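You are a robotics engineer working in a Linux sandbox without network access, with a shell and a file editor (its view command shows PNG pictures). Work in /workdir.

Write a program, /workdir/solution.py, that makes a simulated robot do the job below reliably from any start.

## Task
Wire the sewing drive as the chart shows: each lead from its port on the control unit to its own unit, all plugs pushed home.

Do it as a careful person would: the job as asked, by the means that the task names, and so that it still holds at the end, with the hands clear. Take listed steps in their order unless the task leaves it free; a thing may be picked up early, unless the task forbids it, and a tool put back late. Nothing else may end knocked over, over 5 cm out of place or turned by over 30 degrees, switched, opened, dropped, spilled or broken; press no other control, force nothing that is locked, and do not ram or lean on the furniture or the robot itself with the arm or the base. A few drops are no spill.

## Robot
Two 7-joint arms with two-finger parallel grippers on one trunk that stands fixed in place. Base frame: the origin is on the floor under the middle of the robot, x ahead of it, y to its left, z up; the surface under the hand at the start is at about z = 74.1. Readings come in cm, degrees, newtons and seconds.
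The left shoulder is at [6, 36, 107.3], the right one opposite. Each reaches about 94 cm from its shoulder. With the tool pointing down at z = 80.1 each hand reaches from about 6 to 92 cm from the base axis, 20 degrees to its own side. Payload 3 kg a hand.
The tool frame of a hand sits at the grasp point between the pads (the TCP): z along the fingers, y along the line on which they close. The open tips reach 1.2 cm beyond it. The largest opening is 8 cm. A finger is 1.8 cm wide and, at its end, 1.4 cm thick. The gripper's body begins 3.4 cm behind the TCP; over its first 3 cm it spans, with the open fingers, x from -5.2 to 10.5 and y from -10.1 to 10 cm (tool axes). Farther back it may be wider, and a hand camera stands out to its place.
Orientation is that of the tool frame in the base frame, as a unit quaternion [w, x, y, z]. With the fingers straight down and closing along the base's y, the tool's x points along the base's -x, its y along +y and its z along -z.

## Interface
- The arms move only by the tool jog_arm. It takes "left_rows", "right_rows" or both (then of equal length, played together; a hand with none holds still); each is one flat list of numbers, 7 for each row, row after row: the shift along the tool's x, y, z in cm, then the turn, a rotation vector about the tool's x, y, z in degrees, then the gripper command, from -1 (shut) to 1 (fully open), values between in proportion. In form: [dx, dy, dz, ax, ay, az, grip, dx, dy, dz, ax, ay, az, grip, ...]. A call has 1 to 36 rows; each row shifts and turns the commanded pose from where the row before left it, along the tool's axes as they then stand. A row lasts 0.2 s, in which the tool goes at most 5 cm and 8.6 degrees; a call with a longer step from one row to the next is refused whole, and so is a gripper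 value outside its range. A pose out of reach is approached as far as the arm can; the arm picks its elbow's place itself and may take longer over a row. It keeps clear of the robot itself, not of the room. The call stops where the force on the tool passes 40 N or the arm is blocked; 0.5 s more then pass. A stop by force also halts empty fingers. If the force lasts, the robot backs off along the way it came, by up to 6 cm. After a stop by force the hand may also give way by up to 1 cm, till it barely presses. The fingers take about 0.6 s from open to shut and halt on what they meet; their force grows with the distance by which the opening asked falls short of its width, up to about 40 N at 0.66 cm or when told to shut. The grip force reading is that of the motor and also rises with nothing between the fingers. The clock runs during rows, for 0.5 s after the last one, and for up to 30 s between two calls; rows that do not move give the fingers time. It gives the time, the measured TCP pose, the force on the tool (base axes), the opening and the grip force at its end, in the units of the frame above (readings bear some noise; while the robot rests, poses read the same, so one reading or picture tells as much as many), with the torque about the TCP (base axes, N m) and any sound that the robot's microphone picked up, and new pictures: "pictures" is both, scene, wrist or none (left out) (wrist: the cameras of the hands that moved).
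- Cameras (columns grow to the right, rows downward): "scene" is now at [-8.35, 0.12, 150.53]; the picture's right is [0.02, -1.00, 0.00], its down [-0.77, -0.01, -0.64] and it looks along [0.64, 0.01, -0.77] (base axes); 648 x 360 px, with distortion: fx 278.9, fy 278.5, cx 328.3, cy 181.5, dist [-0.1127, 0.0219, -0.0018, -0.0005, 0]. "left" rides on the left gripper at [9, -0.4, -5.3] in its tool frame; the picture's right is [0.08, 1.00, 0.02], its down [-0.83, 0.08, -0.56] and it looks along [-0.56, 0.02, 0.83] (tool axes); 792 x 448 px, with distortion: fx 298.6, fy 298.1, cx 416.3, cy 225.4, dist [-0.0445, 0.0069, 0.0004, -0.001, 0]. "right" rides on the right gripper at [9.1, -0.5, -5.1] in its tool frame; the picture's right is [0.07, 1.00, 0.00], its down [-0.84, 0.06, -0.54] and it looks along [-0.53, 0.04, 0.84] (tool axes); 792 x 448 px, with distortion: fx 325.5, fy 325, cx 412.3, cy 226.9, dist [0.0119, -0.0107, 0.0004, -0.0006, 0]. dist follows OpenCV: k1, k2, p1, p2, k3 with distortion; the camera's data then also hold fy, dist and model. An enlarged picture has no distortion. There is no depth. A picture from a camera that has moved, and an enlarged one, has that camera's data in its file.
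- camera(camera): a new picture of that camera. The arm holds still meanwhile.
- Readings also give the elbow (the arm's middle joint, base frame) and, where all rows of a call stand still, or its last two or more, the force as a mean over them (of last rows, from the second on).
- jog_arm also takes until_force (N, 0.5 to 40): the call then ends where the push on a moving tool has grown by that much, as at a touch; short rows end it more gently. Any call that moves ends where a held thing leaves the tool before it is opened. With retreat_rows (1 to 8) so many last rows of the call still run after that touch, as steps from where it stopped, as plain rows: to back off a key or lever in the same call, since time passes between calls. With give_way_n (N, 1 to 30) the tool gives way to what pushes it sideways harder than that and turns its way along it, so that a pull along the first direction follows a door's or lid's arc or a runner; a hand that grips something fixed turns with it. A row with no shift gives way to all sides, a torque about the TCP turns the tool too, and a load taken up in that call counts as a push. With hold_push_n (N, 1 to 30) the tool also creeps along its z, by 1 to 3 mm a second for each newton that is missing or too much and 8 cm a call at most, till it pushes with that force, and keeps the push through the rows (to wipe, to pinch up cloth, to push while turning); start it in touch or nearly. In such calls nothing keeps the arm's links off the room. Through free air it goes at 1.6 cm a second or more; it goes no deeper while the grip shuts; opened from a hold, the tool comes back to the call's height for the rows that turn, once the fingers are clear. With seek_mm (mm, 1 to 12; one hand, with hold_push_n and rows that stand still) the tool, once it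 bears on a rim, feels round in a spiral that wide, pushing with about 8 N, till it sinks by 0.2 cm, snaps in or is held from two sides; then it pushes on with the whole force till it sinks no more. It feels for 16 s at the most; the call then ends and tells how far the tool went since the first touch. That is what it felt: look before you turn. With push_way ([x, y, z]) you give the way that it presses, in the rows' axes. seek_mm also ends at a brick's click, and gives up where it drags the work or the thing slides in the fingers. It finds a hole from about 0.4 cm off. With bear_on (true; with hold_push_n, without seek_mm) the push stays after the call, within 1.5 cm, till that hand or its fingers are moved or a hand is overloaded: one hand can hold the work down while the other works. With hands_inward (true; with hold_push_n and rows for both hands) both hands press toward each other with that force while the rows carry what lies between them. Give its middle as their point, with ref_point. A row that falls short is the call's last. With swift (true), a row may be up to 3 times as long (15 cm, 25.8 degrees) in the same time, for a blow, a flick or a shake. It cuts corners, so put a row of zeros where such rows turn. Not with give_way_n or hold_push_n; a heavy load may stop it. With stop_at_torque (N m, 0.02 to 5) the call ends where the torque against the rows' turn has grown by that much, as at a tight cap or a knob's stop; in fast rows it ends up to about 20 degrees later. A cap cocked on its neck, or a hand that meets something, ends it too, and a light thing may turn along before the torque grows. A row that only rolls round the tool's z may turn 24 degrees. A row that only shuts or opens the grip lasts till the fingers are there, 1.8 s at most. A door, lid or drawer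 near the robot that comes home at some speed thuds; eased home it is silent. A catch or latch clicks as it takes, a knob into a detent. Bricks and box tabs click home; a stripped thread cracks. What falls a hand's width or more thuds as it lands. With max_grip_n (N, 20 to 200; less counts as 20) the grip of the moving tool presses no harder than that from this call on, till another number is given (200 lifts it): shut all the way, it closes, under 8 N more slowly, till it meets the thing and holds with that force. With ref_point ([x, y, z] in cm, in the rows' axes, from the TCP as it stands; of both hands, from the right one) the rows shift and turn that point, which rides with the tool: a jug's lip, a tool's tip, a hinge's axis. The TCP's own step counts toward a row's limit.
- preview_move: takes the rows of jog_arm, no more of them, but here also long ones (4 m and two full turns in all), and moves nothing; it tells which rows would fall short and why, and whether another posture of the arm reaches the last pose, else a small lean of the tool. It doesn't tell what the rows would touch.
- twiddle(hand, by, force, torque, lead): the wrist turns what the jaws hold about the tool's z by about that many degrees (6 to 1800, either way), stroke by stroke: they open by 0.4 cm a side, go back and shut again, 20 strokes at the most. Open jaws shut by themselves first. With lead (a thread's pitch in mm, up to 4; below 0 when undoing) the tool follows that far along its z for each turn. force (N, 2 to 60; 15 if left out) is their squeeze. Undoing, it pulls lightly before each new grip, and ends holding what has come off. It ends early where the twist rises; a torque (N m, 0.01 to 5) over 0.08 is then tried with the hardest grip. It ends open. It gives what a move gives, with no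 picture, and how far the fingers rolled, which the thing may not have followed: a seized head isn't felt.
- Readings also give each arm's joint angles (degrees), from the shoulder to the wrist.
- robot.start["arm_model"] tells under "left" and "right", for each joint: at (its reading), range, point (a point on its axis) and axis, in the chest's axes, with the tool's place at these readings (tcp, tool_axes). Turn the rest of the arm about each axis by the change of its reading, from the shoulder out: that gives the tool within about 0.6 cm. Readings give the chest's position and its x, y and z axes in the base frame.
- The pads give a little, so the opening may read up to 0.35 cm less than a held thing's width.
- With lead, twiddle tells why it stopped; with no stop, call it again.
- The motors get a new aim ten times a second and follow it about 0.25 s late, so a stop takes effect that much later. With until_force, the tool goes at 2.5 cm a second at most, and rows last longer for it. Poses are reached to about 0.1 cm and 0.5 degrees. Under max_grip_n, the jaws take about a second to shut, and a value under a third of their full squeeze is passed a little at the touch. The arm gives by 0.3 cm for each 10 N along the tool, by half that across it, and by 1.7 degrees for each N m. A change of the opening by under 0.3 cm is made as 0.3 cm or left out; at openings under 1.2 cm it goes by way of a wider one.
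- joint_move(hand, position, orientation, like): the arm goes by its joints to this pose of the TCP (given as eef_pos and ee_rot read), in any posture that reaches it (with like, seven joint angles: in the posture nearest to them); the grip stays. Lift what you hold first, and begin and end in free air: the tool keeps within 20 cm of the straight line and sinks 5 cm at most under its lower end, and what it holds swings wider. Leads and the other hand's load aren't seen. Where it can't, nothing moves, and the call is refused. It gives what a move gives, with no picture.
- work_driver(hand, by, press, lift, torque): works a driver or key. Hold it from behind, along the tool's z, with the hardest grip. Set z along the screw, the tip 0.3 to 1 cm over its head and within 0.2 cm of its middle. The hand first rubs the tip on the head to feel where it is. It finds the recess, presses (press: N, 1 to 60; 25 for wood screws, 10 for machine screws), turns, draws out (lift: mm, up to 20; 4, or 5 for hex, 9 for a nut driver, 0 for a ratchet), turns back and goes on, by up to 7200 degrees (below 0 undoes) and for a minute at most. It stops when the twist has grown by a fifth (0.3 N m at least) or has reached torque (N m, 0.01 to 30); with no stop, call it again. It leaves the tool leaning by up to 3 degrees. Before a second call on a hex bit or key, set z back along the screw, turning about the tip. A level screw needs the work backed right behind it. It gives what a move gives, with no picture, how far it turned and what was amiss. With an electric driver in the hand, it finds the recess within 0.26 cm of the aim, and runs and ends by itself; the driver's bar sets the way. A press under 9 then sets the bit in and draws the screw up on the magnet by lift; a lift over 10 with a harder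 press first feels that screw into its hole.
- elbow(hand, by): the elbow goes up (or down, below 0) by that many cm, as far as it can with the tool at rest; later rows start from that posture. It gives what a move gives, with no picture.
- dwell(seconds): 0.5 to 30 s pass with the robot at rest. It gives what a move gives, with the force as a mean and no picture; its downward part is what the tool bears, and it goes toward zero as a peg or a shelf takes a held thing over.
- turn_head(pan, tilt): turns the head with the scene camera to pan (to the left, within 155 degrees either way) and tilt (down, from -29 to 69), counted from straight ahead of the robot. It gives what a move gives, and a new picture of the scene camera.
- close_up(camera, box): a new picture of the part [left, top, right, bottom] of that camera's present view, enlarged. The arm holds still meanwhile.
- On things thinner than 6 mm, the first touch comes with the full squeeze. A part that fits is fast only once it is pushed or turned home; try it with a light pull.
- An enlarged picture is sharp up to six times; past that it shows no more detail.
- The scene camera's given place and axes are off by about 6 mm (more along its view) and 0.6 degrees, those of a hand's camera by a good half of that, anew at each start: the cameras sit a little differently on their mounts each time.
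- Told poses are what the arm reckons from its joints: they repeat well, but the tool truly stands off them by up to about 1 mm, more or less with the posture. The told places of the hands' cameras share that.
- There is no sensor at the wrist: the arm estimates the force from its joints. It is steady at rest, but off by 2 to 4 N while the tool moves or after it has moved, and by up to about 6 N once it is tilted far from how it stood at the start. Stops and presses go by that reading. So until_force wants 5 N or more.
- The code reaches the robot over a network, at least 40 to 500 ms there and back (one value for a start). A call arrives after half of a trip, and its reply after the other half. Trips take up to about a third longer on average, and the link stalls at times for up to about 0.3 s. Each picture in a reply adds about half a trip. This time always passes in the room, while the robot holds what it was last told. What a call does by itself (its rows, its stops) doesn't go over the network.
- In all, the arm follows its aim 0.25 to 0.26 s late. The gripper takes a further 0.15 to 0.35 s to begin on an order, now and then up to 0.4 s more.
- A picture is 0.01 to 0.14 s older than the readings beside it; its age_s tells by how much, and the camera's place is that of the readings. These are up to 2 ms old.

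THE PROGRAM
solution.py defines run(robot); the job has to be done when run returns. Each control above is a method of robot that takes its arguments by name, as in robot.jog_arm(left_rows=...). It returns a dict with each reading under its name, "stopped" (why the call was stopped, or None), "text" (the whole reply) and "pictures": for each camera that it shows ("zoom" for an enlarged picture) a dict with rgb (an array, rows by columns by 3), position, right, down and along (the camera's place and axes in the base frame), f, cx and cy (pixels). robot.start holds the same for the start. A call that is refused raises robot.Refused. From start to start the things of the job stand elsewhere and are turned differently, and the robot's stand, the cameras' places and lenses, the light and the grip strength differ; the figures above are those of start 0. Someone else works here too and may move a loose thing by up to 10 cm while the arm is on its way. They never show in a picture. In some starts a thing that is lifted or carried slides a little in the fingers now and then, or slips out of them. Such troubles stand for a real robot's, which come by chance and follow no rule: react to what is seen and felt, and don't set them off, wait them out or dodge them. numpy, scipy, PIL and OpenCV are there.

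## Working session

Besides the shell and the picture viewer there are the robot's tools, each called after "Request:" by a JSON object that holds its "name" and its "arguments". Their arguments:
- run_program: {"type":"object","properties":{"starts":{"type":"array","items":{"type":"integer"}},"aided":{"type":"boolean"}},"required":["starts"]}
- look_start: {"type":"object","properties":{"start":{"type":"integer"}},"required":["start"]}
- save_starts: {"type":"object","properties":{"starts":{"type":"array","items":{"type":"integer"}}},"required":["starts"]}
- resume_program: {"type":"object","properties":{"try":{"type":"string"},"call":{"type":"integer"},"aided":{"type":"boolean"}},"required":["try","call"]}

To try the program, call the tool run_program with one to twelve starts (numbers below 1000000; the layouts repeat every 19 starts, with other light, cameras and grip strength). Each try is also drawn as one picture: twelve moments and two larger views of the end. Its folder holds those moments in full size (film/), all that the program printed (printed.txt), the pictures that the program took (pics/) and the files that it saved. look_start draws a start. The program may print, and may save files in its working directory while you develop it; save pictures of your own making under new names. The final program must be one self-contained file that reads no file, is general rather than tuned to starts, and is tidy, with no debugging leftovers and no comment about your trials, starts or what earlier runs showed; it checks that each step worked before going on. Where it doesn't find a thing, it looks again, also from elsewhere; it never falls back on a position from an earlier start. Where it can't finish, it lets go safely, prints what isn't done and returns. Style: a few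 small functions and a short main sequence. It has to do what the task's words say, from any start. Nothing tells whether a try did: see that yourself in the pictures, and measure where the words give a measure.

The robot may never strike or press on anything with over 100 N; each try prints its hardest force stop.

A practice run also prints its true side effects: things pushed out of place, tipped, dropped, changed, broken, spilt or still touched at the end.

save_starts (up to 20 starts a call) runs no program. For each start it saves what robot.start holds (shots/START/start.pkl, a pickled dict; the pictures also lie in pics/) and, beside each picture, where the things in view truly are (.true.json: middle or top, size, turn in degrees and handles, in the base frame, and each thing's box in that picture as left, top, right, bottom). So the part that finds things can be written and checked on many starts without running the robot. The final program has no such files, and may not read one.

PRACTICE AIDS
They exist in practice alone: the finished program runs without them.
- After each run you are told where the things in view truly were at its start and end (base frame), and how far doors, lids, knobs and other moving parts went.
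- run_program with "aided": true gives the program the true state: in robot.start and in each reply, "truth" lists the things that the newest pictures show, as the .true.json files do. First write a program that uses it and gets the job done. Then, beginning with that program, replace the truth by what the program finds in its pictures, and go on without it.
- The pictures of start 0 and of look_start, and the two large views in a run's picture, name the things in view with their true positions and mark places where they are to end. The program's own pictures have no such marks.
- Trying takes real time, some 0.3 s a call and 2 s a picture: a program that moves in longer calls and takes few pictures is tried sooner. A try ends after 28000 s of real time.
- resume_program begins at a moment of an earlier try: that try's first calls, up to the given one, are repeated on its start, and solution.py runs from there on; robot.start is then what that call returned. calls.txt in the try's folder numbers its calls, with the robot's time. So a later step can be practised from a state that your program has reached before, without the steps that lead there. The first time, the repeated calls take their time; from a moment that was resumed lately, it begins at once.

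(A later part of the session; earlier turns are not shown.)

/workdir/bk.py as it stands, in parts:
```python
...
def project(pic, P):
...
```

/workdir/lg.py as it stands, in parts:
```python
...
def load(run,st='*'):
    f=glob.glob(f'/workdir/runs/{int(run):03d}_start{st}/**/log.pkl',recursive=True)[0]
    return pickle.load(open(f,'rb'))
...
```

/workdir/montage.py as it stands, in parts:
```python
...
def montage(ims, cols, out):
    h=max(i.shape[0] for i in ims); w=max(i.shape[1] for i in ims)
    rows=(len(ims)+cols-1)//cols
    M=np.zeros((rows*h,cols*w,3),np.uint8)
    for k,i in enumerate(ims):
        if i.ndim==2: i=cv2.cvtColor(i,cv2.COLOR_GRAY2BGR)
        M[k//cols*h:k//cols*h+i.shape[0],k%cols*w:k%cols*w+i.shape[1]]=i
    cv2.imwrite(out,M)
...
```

View /workdir/v/a.png

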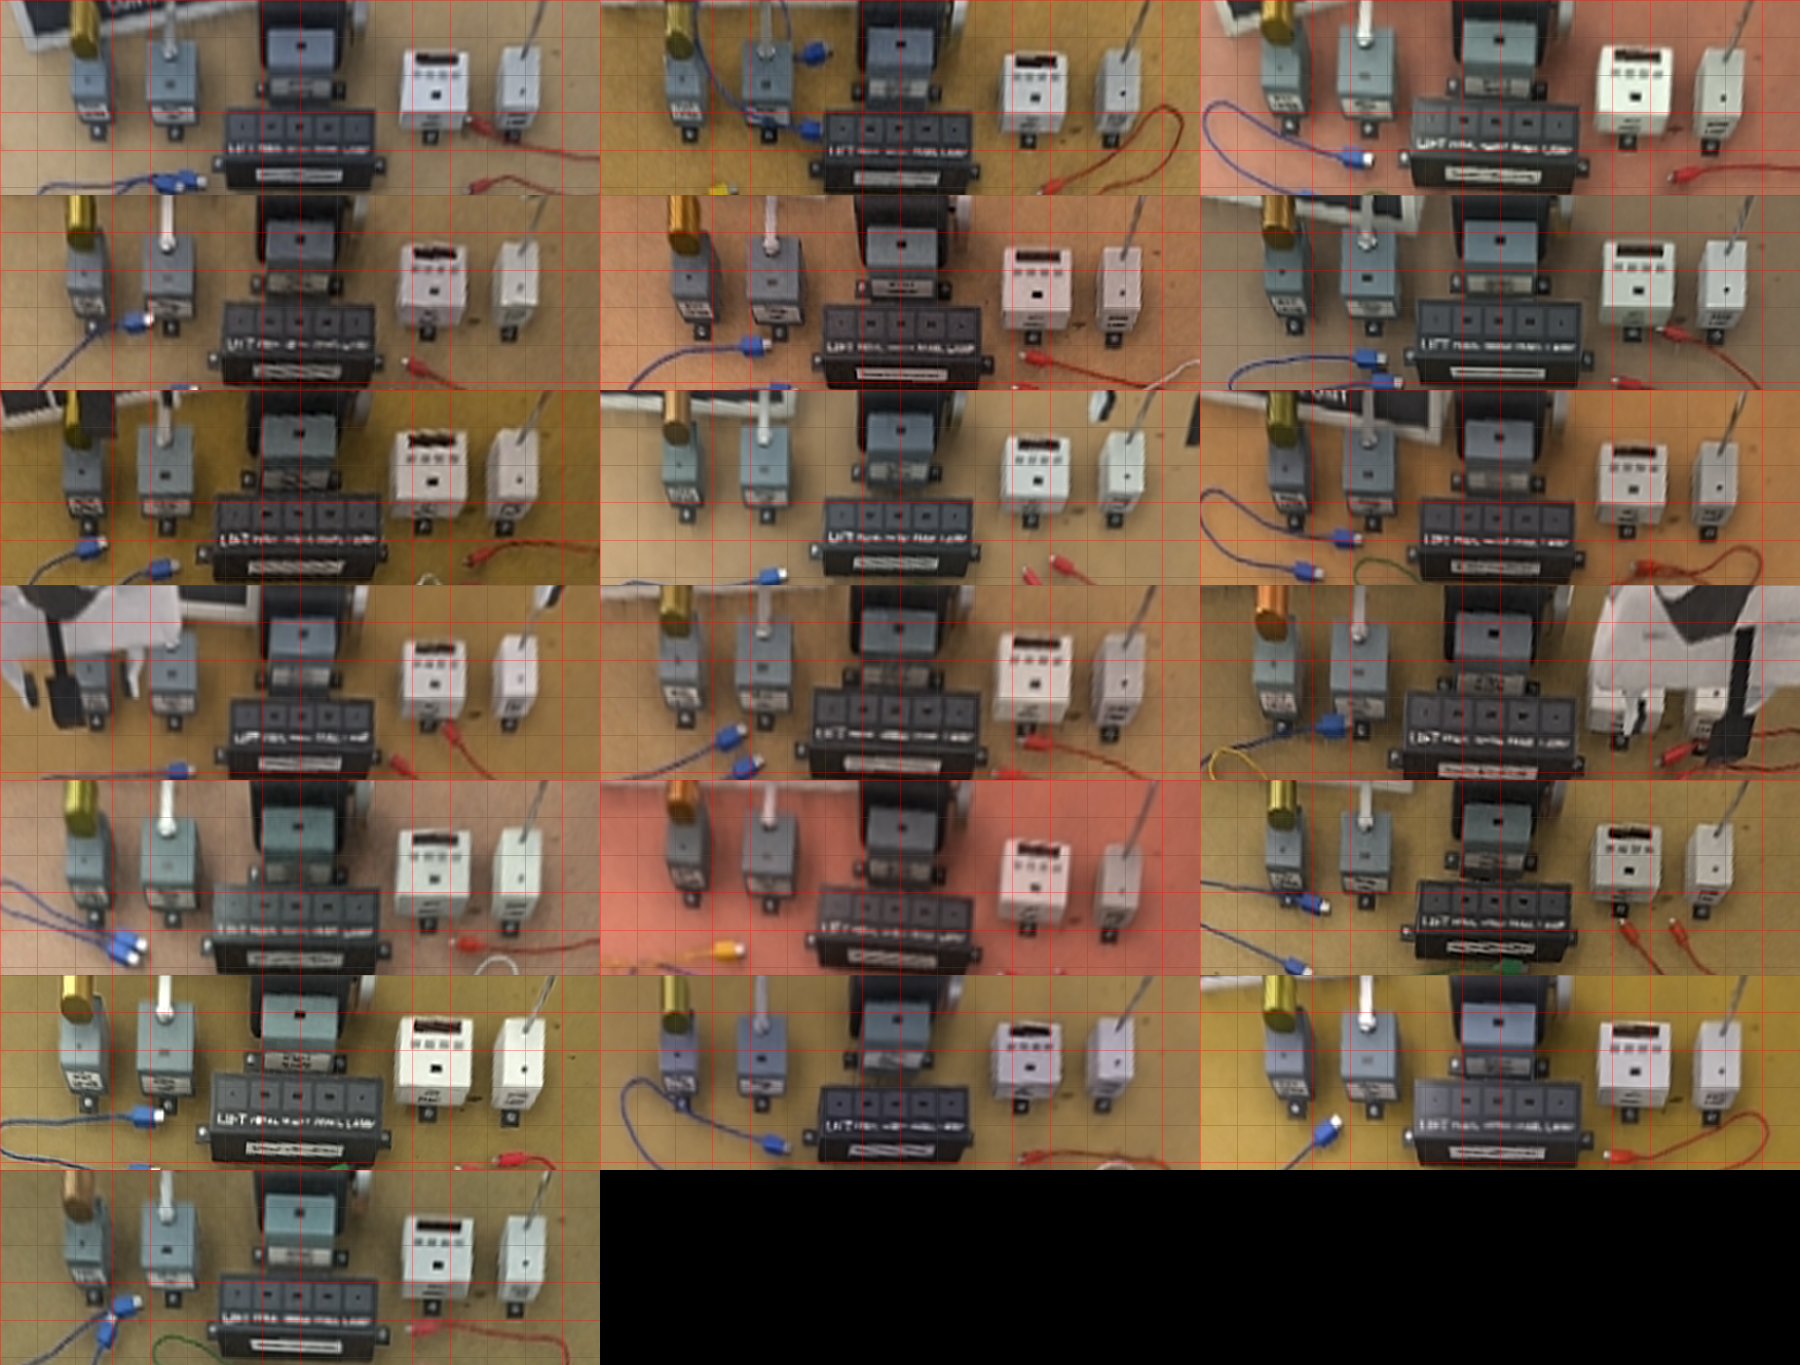

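```bash
cd /workdir && ls && cat base.py && cat kin.py
```

```text
base.py
bk.py
e1.py
kin.py
lg.py
montage.py
pics
runs
shots
solution.py
start0
t_layout.py
v
import pickle, time
import numpy as np, cv2
from scipy.spatial.transform import Rotation as Rot

DOWN = np.diag([-1.0, 1.0, -1.0])
def rz(a): return Rot.from_euler('z', a, degrees=True).as_matrix()
def ry(a): return Rot.from_euler('y', a, degrees=True).as_matrix()
def rx(a): return Rot.from_euler('x', a, degrees=True).as_matrix()

class Bot:
    def __init__(s, robot):
        s.r = robot; s.st = robot.start
        s.grip = {h: 1.0 if robot.start[h + '_grip_width'] > 7 else -1.0 for h in ('left', 'right')}
        s.log = []
    def pose(s, h):
        w, x, y, z = s.st[h + '_ee_rot']
        return np.array(s.st[h + '_eef_pos']), Rot.from_quat([x, y, z, w]).as_matrix()
    def rows(s, h, p, R, step=4.0, turn=8.0):
        p0, R0 = s.pose(h)
        rv = Rot.from_matrix(R0.T @ R).as_rotvec(degrees=True)
        n = int(max(1, np.ceil(np.linalg.norm(np.array(p) - p0) / step), np.ceil(np.linalg.norm(rv) / turn)))
        out = []; Rc = R0
        for i in range(n):
            out.append([*(Rc.T @ ((np.array(p) - p0) / n)), *(rv / n), s.grip[h]])
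            Rc = Rc @ Rot.from_rotvec(rv / n, degrees=True).as_matrix()
        return out
    def jog(s, h, rows, **k):
        for i in range(0, len(rows), 36):
            s.st = s.r.jog_arm(**{h + '_rows': [float(v) for r in rows[i:i + 36] for v in r]}, **k)
            if s.st['stopped']:
                print('STOP', s.st['stopped'][:70]); break
        return s.st
    def move(s, h, p, R, step=4.0, **k):
        s.jog(h, s.rows(h, p, R, step), **k)
        p1, R1 = s.pose(h)
        if not getattr(s, 'quiet', 0): print(h, 't', s.st['time'], 'err', np.round(p1 - p, 2), np.round(Rot.from_matrix(R1.T @ R).as_rotvec(degrees=True), 2), 'F', s.st[h + '_wrist_force'], s.st[h + '_joint angles'])
        return s.st
    def setgrip(s, h, w, **k):
        s.grip[h] = w / 4 - 1
        s.jog(h, [[0] * 6 + [s.grip[h]]], **k)
        print('grip', s.st[h + '_grip_width'], s.st[h + '_finger_force'], s.st[h + '_wrist_force'])
    def shot(s, cam, tag, box=None):
        r = s.r.camera(camera=cam) if box is None else s.r.close_up(camera=cam, box=[int(np.clip(v, 0, m)) for v, m in zip(box, (648, 360) * 2 if cam == 'scene' else (792, 448) * 2)])
        pic = dict(r['pictures'][cam if box is None else 'zoom'])
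        pic['tag'] = tag; pic['cam'] = cam; pic['box'] = box
        pic['poses'] = {h: s.pose(h) for h in ('left', 'right')}
        s.log.append(pic)
        return pic
    def save(s):
        pickle.dump(s.log, open('log.pkl', 'wb'))

def project(pic, P):
    P = np.atleast_2d(np.asarray(P, float)) - pic['position']
    x, y, z = P @ pic['right'], P @ pic['down'], P @ pic['along']
    x, y = x / z, y / z
    k1, k2, p1, p2, k3 = pic.get('dist', np.zeros(5))
    r2 = x * x + y * y
    g = 1 + r2 * (k1 + r2 * (k2 + r2 * k3))
    xd = x * g + 2 * p1 * x * y + p2 * (r2 + 2 * x * x)
    yd = y * g + p1 * (r2 + 2 * y * y) + 2 * p2 * x * y
    return np.stack([pic['f'] * xd + pic['cx'] - .5, pic.get('fy', pic['f']) * yd + pic['cy'] - .5], -1)

def grip_R(az, th):
    n = np.array([np.cos(np.radians(az)), np.sin(np.radians(az)), 0]); up = np.array([0, 0, 1.])
    t = np.radians(th)
    z = n * np.cos(t) - up * np.sin(t); x = n * np.sin(t) + up * np.cos(t)
    return np.stack([x, np.cross(z, x), z], 1)
def look_at(b, cam, tag, P, half):
    if cam == 'scene': pic = b.r.start['pictures']['scene'] if 'scene' in b.r.start['pictures'] else b.shot('scene', 'sc')
    else: pic = b.shot(cam, tag + '_full')
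    u, v = project(pic, P)[0]
    return b.shot(cam, tag, [u - half, v - half * .56, u + half, v + half * .56])
def tail(st):
    print('   |', ' / '.join(l for l in st['text'].split('\n') if not l.startswith(('left_', 'right_', 'chest', 'head', 'time'))))
def both(b, L, Rr):
    pl, Rl = L; pr, R2 = Rr
    a = b.rows('left', pl, Rl); c = b.rows('right', pr, R2)
    n = max(len(a), len(c))
    a += [[0] * 6 + [b.grip['left']]] * (n - len(a)); c += [[0] * 6 + [b.grip['right']]] * (n - len(c))
    b.st = b.r.jog_arm(left_rows=[float(v) for r in a for v in r], right_rows=[float(v) for r in c for v in r])
def truth(b, colour, cam='scene'):
    r = b.r.camera(camera=cam)
    T = [(t['centre'], t['yaw'], t['tilt']) for t in r['truth'] if t['name'] == colour + ' plug']
    print('  truth', r.get('time'), T)
    return T
class Kin:
    def __init__(self, start, side):
        m = start['arm_model'][side]
        chest, axes = np.array(start['chest position']), np.array(start['chest axes']).T
        self.at = np.array(m['at']); self.lo, self.hi = np.array(m['range']).T
        self.points = np.array(m['point']) @ axes.T + chest
        self.axes = np.array(m['axis']) @ axes.T
        self.tcp = axes @ m['tcp'] + chest
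        self.R = axes @ np.array(m['tool_axes']).T
    def fk(self, q):
        n = len(q); R = np.tile(np.eye(3), (n, 1, 1)); t = np.zeros((n, 3)); P = []; W = []
        for j in range(7):
            P.append(R @ self.points[j] + t); W.append(R @ self.axes[j])
            R = R @ Rot.from_rotvec(np.outer(q[:, j] - self.at[j], self.axes[j]), degrees=True).as_matrix()
            t = P[-1] - R @ self.points[j]
        return R @ self.tcp + t, R @ self.R, np.stack(P, 1), np.stack(W, 1)
    def solve(self, p, R, q, iters=60):
        q = q.copy()
        for i in range(iters):
            t, Rc, P, W = self.fk(q)
            e = np.hstack([(p - t) / 30, Rot.from_matrix(R @ Rc.transpose(0, 2, 1)).as_rotvec()])
            J = np.concatenate([np.cross(W, t[:, None] - P) / 30, W], 2).transpose(0, 2, 1)
            ease = (np.clip(self.lo + 35 - q, 0, None) - np.clip(q - self.hi + 35, 0, None)) * .5
            ease[:, 2] -= .05 * q[:, 2]
            ease = np.radians(ease) * (i < iters - 10)
            r = e - (J @ ease[..., None])[..., 0]
            dq = np.degrees(ease + (J.transpose(0, 2, 1) @ np.linalg.solve(J @ J.transpose(0, 2, 1) + .002 * np.eye(6), r[..., None]))[..., 0])
            q = np.clip(q + dq / np.maximum(1, np.abs(dq).max(1, keepdims=True) / 20), self.lo, self.hi)
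        room = np.minimum(q - self.lo, self.hi - q).min(1)
        return q, np.where(np.abs(e).max(1) < .005, room, -1 - 30 * np.abs(e).max(1))
    def best(self, p, R):
        seeds = np.array([[15, 10, 5, 110, a, 60, c] for a in (-60, 0, 60) for c in (-150, -45, 60)], float)
        q, room = self.solve(np.tile(p, (9, 1)), np.tile(R, (9, 1, 1)), seeds)
        k = np.argmax(np.minimum(room, 30) - .1 * np.abs(q[:, 2]) * (room > 0))
        return q[k], room[k]
```

```bash
cd /workdir && cat e1.py && cat lg.py && cat t_layout.py && cat montage.py
```

```text
def jm(b, K, h, p, R):
    q, room = K[h].best(np.array(p, float), R)
    x, y, z, w = Rot.from_matrix(R).as_quat()
    try:
        b.st = b.r.joint_move(hand=h, position=[float(v) for v in p], orientation=[w, x, y, z], like=q.tolist())
        print('jm', h, b.st['time'], np.round(q), b.st[h + '_joint angles'], np.round(b.pose(h)[0] - p, 2), b.st['stopped'])
    except b.r.Refused as e: print('refused', e)
def run(robot):
    b = Bot(robot); K = {h: Kin(robot.start, h) for h in ('left', 'right')}
    for t, R in ((25, grip_R(90, 25)), (-50, rz(90) @ ry(-55) @ DOWN)):
        jm(b, K, 'right', [58, -52, 95], R)
        b.quiet = 1
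        b.move('right', [58, -52, 82], R)
        b.move('right', [58, -52, 75], R, until_force=12, step=.5)
        print(t, b.pose('right')[0], b.st['right_wrist_force'], b.st['right_torque'], b.st['right_joint angles'])
        b.move('right', [58, -52, 95], R)
    b.quiet = 0
    RA = rz(90) @ ry(-90) @ DOWN; RB = rz(-90) @ ry(-42) @ DOWN
    jm(b, K, 'right', [45, -0.65, 95], RA)
    pb = np.array([45, .55, 97.4])
    jm(b, K, 'left', pb - 10 * RB[:, 2], RB)
    b.setgrip('left', 3); b.setgrip('right', 1.7)
    r = robot.preview_move(left_rows=[float(v) for r in b.rows('left', pb, RB, 1) for v in r]); print(r)
    r = robot.preview_move(left_rows=[0, 0, -30, 0, 0, 0, 0, 0, 80, 0, 0, 0, 0, 0]); print(r)
    for d in (3, 1, 0):
        b.move('left', pb - d * RB[:, 2], RB, step=1); tail(b.st)
    b.setgrip('left', 1.7); tail(b.st)
    look_at(b, 'scene', 'ho', [45, 0, 97], 70)
    b.shot('left', 'l'); b.shot('right', 'r')
    b.save()
import pickle, sys, cv2, glob
from montage import montage
def load(run,st='*'):
    f=glob.glob(f'/workdir/runs/{int(run):03d}_start{st}/**/log.pkl',recursive=True)[0]
    return pickle.load(open(f,'rb'))
if __name__=='__main__':
    L=load(sys.argv[1]); D={p['tag']:p for p in L}
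    tags=sys.argv[3:] or list(D)
    print(list(D))
    montage([D[t]['rgb'][:,:,::-1] for t in tags],int(sys.argv[2]),'/workdir/v/a.png')
import numpy as np
from base import project
def rect(pic, o, ex, ey, w, h, s, grid=1):
    """plane image: origin o (top-left), axes ex, ey, size w x h cm, s px/cm"""
    U,V=np.meshgrid(np.arange(int(w*s))/s,np.arange(int(h*s))/s)
    P=np.array(o)+U[...,None]*np.array(ex)+V[...,None]*np.array(ey)
    uv=project(pic,P.reshape(-1,3)).reshape(*U.shape,2).astype(np.float32)
    im=cv2.remap(np.ascontiguousarray(pic['rgb'][:,:,::-1]),uv[...,0],uv[...,1],cv2.INTER_CUBIC)
    if grid:
        g=im.copy()
        for i in range(0,int(w)+1,grid): cv2.line(g,(int(i*s),0),(int(i*s),im.shape[0]),(0,0,255) if i%5==0 else (0,255,0),1)
        for i in range(0,int(h)+1,grid): cv2.line(g,(0,int(i*s)),(im.shape[1],int(i*s)),(0,0,255) if i%5==0 else (0,255,0),1)
        im=cv2.addWeighted(im,.7,g,.3,0)
    return im
def ray(pic,u,v):
    K=np.array([[pic['f'],0,pic['cx']],[0,pic.get('fy',pic['f']),pic['cy']],[0,0,1]])
    x,y=cv2.undistortPoints(np.array([[[u,v]]],float),K,np.array(pic.get('dist',np.zeros(5)),float))[0,0]
    d=x*np.array(pic['right'])+y*np.array(pic['down'])+np.array(pic['along']); return np.array(pic['position']),d/np.linalg.norm(d)
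def tri(obs):
    A=np.zeros((3,3));b=np.zeros(3);L=[ray(*o) for o in obs]
    for o,d in L:
        M=np.eye(3)-np.outer(d,d);A+=M;b+=M@o
    p=np.linalg.solve(A,b)
    return p,max(np.linalg.norm(np.cross(p-o,d)) for o,d in L)
def onz(pic,u,v,z):
    o,d=ray(pic,u,v); return o+d*(z-o[2])/d[2]
from lg import *
import json
BOX=[(-0.8,0,7,20,4.6),(9.5,0,5,9,5.5),(17,0,10,11,8.5),(8.6,17.5,7.6,6.4,3.8),(8.6,28.5,7.6,4.4,4.2),(8.7,-18.5,8,8.8,3),(8.7,-30,8,4.8,3.6)]
def find(pic):
    s=2
    best=None
    for yaw in range(-24,25,2):
        c,sn=np.cos(np.radians(yaw)),np.sin(np.radians(yaw)); ex=np.array([c,sn,0]);ey=np.array([-sn,c,0])
        o=np.array([62,0,74.1])-45*ex-70*ey
        im=rect(pic,o,ey,ex,140,100,s,0).astype(np.float32)
        warm=np.clip(((im[...,2]-im[...,0])/(im[...,2]+im[...,0]+20)),0.03,0.15)
        for k in (.92,1,1.08):
            T=np.ones((42*s,84*s),np.float32)
            for x,y,dx,dy,h in BOX:
                P=np.array([[k*(x+a*dx/2+u*h*(70+x)/72),k*(y+b*dy/2)*(1+u*h/72)] for a in(-1,1) for b in(-1,1) for u in(0,1)])
                cv2.fillConvexPoly(T,cv2.convexHull(np.int32(np.round((P[:,::-1]+[42,14])*s))),0)
            M=cv2.matchTemplate(warm,T,cv2.TM_CCOEFF_NORMED);_,m,_,(u,v)=cv2.minMaxLoc(M)
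            if best is None or m>best[0]: best=(m,yaw,k,o+(u/s+42)*ey+(v/s+14)*ex,ex,ey)
    return best
ims=[]
for st in range(19):
    pic=pickle.load(open(f'shots/{st}/start.pkl','rb'))['pictures']['scene']
    T=[t for t in json.load(open(f'shots/{st}/pics/000_scene.true.json'))['things'] if 'green plug' in t['name']]
    m,yaw,k,p,ex,ey=find(pic);print(st,round(m,2),yaw,k,p.round(1),T[0]['size'],T[0]['foot_top_z'])
    ims.append(rect(pic,p+[0,0,4]+18*ex+40*ey,-ey,-ex,80,26,7.5,5))
montage(ims,3,'v/a.png')
import sys, cv2, numpy as np
def montage(ims, cols, out):
    h=max(i.shape[0] for i in ims); w=max(i.shape[1] for i in ims)
    rows=(len(ims)+cols-1)//cols
    M=np.zeros((rows*h,cols*w,3),np.uint8)
    for k,i in enumerate(ims):
        if i.ndim==2: i=cv2.cvtColor(i,cv2.COLOR_GRAY2BGR)
        M[k//cols*h:k//cols*h+i.shape[0],k%cols*w:k%cols*w+i.shape[1]]=i
    cv2.imwrite(out,M)
if __name__=='__main__':
    montage([cv2.imread(f) for f in sys.argv[3:]],int(sys.argv[2]),sys.argv[1])
```

View /workdir/start0/pics/000_scene.png

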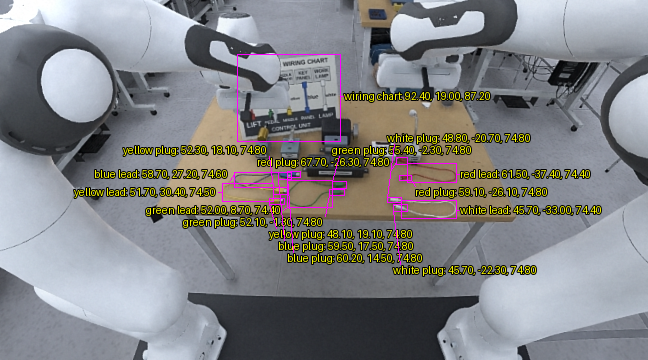

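```bash
cd /workdir && python3 -c "
from lg import *
ims=[]
for st in (0,1,6,7,11,12):
    L=load(5,st); D={p['tag']:p for p in L}
    ims.append(D['sz']['rgb'][:,:,::-1]); print(D['sz']['box'])
montage(ims,2,'v/a.png')
L=load(5,0); D={p['tag']:p for p in L}
print(list(D))
montage([D[t]['rgb'][:,:,::-1] for t in ('left_f8','left_a','left_az','left_b','right_a','right_az')],2,'v/b.png')
for t in D: print(t, D[t]['poses']['left'][0], D[t]['poses']['right'][0], D[t]['box'])
"
```

```text
[170, 40, 490, 220]
[170, 40, 490, 220]
[170, 40, 490, 220]
[170, 40, 490, 220]
[170, 40, 490, 220]
[170, 40, 490, 220]
['s', 'sz', 'left_f8', 'left_f8z-1', 'left_f8z1', 'right_f8', 'right_f8z-1', 'right_f8z1', 'left_f3', 'left_f3z', 'right_f3', 'right_f3z', 'left_a', 'left_az', 'right_a', 'right_az', 'left_b', 'left_bz', 'right_b', 'right_bz']
s [58.02 44.96 99.99] [ 57.97 -44.9  100.01] None
sz [58.02 44.96 99.99] [ 57.97 -44.9  100.01] [170, 40, 490, 220]
left_f8 [58.02 44.96 99.99] [ 57.97 -44.9  100.01] None
left_f8z-1 [58.02 44.96 99.99] [ 57.97 -44.9  100.01] [np.float64(188.88731679827845), np.float64(311.360210933292), np.float64(348.88731679827845), np.float64(401.360210933292)]
left_f8z1 [58.02 44.96 99.99] [ 57.97 -44.9  100.01] [np.float64(469.50951601666156), np.float64(329.5478696291391), np.float64(629.5095160166616), np.float64(419.5478696291391)]
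right_f8 [58.02 44.96 99.99] [ 57.97 -44.9  100.01] None
right_f8z-1 [58.02 44.96 99.99] [ 57.97 -44.9  100.01] [np.float64(169.30308579985302), np.float64(344.76747303154684), np.float64(329.303085799853), np.float64(434.76747303154684)]
right_f8z1 [58.02 44.96 99.99] [ 57.97 -44.9  100.01] [np.float64(488.66053663461935), np.float64(357.87609810723427), np.float64(648.6605366346193), np.float64(447.87609810723427)]
left_f3 [57.97 45.   99.  ] [ 58.01 -45.02  99.04] None
left_f3z [57.97 45.   99.  ] [ 58.01 -45.02  99.04] [np.float64(310.5082507439179), np.float64(311.3326296905648), np.float64(510.5082507439179), np.float64(423.3326296905648)]
right_f3 [57.97 45.   99.  ] [ 58.01 -45.02  99.04] None
right_f3z [57.97 45.   99.  ] [ 58.01 -45.02  99.04] [np.float64(312.84031381426354), np.float64(341.4865963398602), np.float64(512.8403138142635), np.float64(453.4865963398602)]
left_a [ 62.13  22.02 101.04] [ 61.99 -21.99 100.91] None
left_az [ 62.13  22.02 101.04] [ 61.99 -21.99 100.91] [150, 20, 690, 325]
right_a [ 62.13  22.02 101.04] [ 61.99 -21.99 100.91] None
right_az [ 62.13  22.02 101.04] [ 61.99 -21.99 100.91] [150, 20, 690, 325]
left_b [57.98  2.07 95.97] [ 58.03 -32.09  95.99] None
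left_bz [57.98  2.07 95.97] [ 58.03 -32.09  95.99] [150, 20, 690, 325]
right_b [57.98  2.07 95.97] [ 58.03 -32.09  95.99] None
right_bz [57.98  2.07 95.97] [ 58.03 -32.09  95.99] [150, 20, 690, 325]
```

View /workdir/v/a.png

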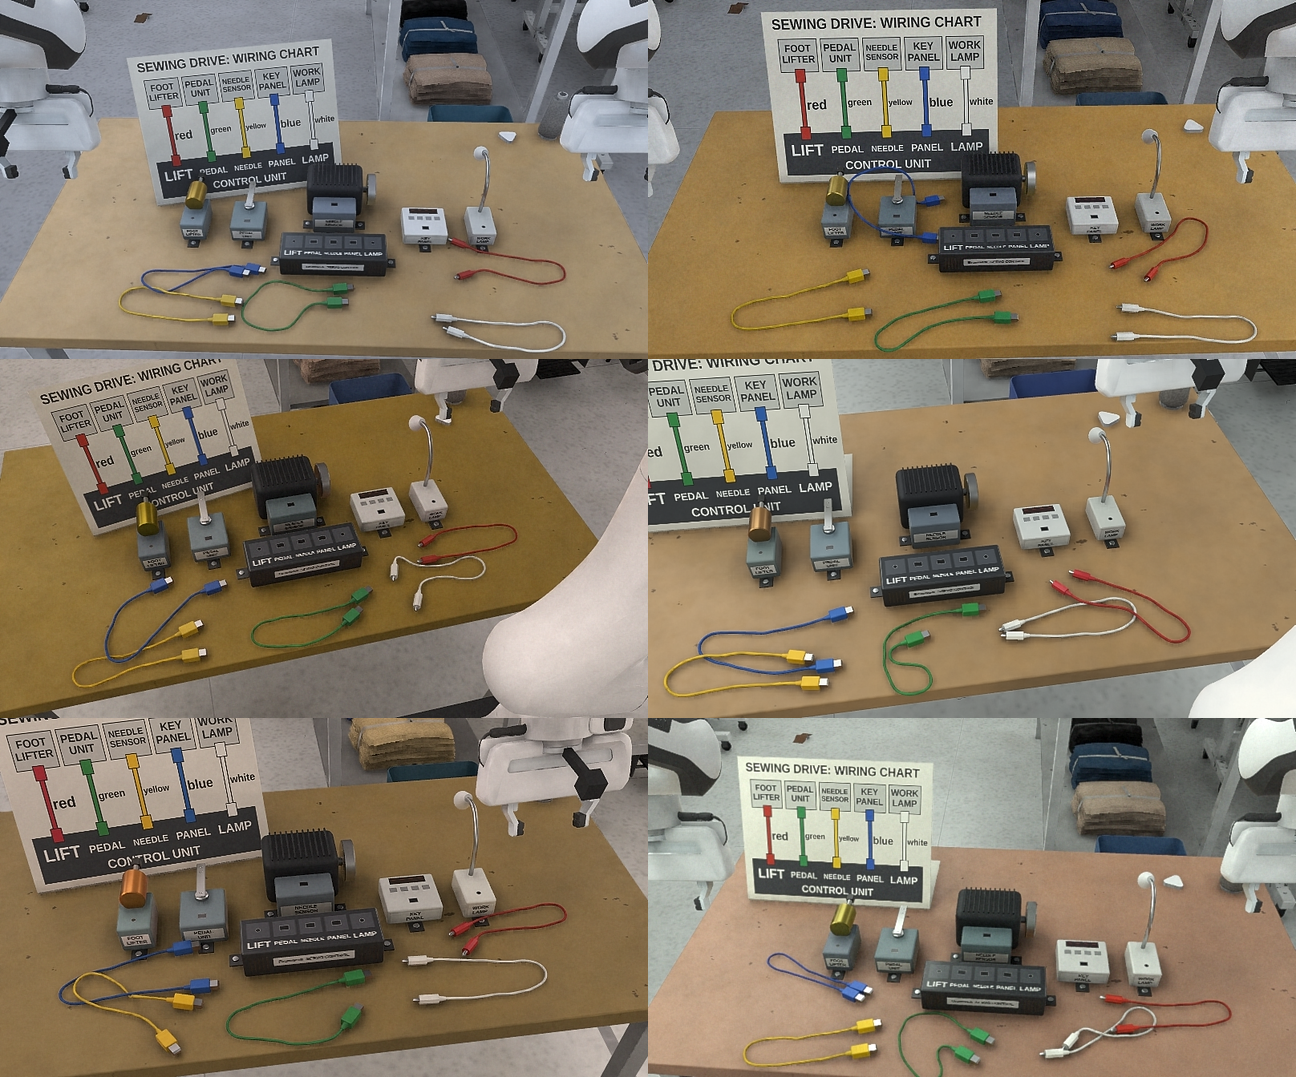

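View /workdir/v/b.png

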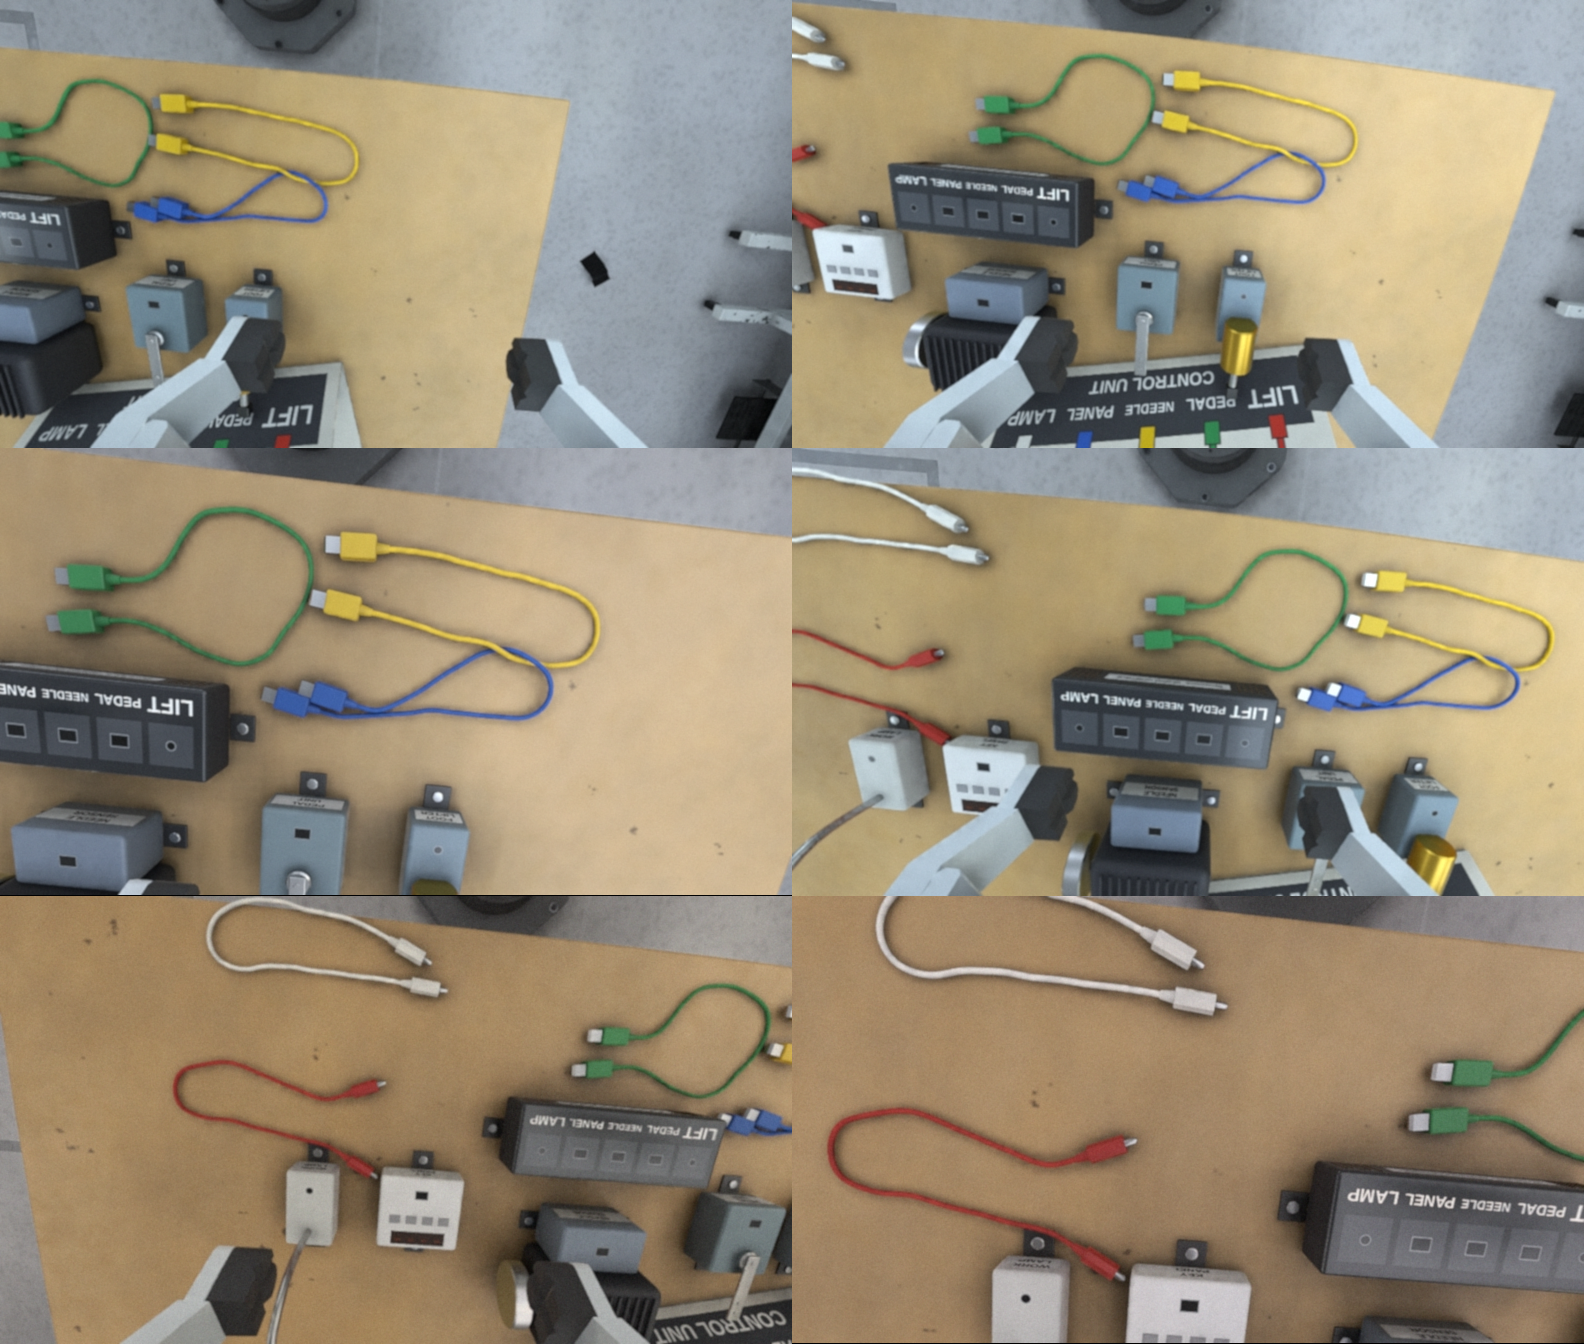

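```bash
cd /workdir && python3 -c "
from lg import *
ims=[]
for st,h in ((0,'left'),(17,'right'),(12,'left')):
    L=load(5,st); D={p['tag']:p for p in L}
    for s in (-1,1):
        pic=D[f'{h}_f8z{s}']; im=np.ascontiguousarray(pic['rgb'][:,:,::-1]); p,R=pic['poses'][h]
        im=np.uint8(255*(im/255.)**.6)
        for P in ([.87,4.95,-.55],[.87,4,-.55],[.87,4.95,1.23],[.87,4,1.23],[-.87,4,-.55],[-.87,4.83,-.55],[.87,5.45,-.55]):
            u,v=project(pic,p+R@(np.array(P)*[1,s,1]))[0]; cv2.circle(im,(int(u),int(v)),3,(0,0,255),-1)
        ims.append(im)
montage(ims,2,'v/a.png')
print({k:v for k,v in pic.items() if k!='rgb'})
"
```

```text
{'position': array([ 50.98,  45.06, 107.9 ]), 'right': array([0.0551, 0.9974, 0.0455]), 'down': array([ 0.9587, -0.0656,  0.277 ]), 'along': array([ 0.2793,  0.0283, -0.9598]), 'f': 1735.9, 'cx': -409.4, 'cy': -490.3, 'age_s': 0.101, 'tag': 'left_f8z1', 'cam': 'left', 'box': [np.float64(456.5010499939616), np.float64(327.0772587390484), np.float64(616.5010499939616), np.float64(417.0772587390484)], 'poses': {'left': (array([ 57.96,  45.05, 100.03]), array([[-9.40143457e-01,  3.93937758e-03, -3.40756161e-01],
       [ 3.93937758e-03,  9.99992001e-01,  6.91890681e-04],
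       [ 3.40756161e-01, -6.91890681e-04, -9.40151456e-01]])), 'right': (array([ 58.02, -44.98, 100.07]), array([[-9.40818756e-01,  1.97037437e-03, -3.38904392e-01],
       [ 1.97037437e-03,  9.99998000e-01,  3.44065372e-04],
       [ 3.38904392e-01, -3.44065372e-04, -9.40820756e-01]]))}}
```

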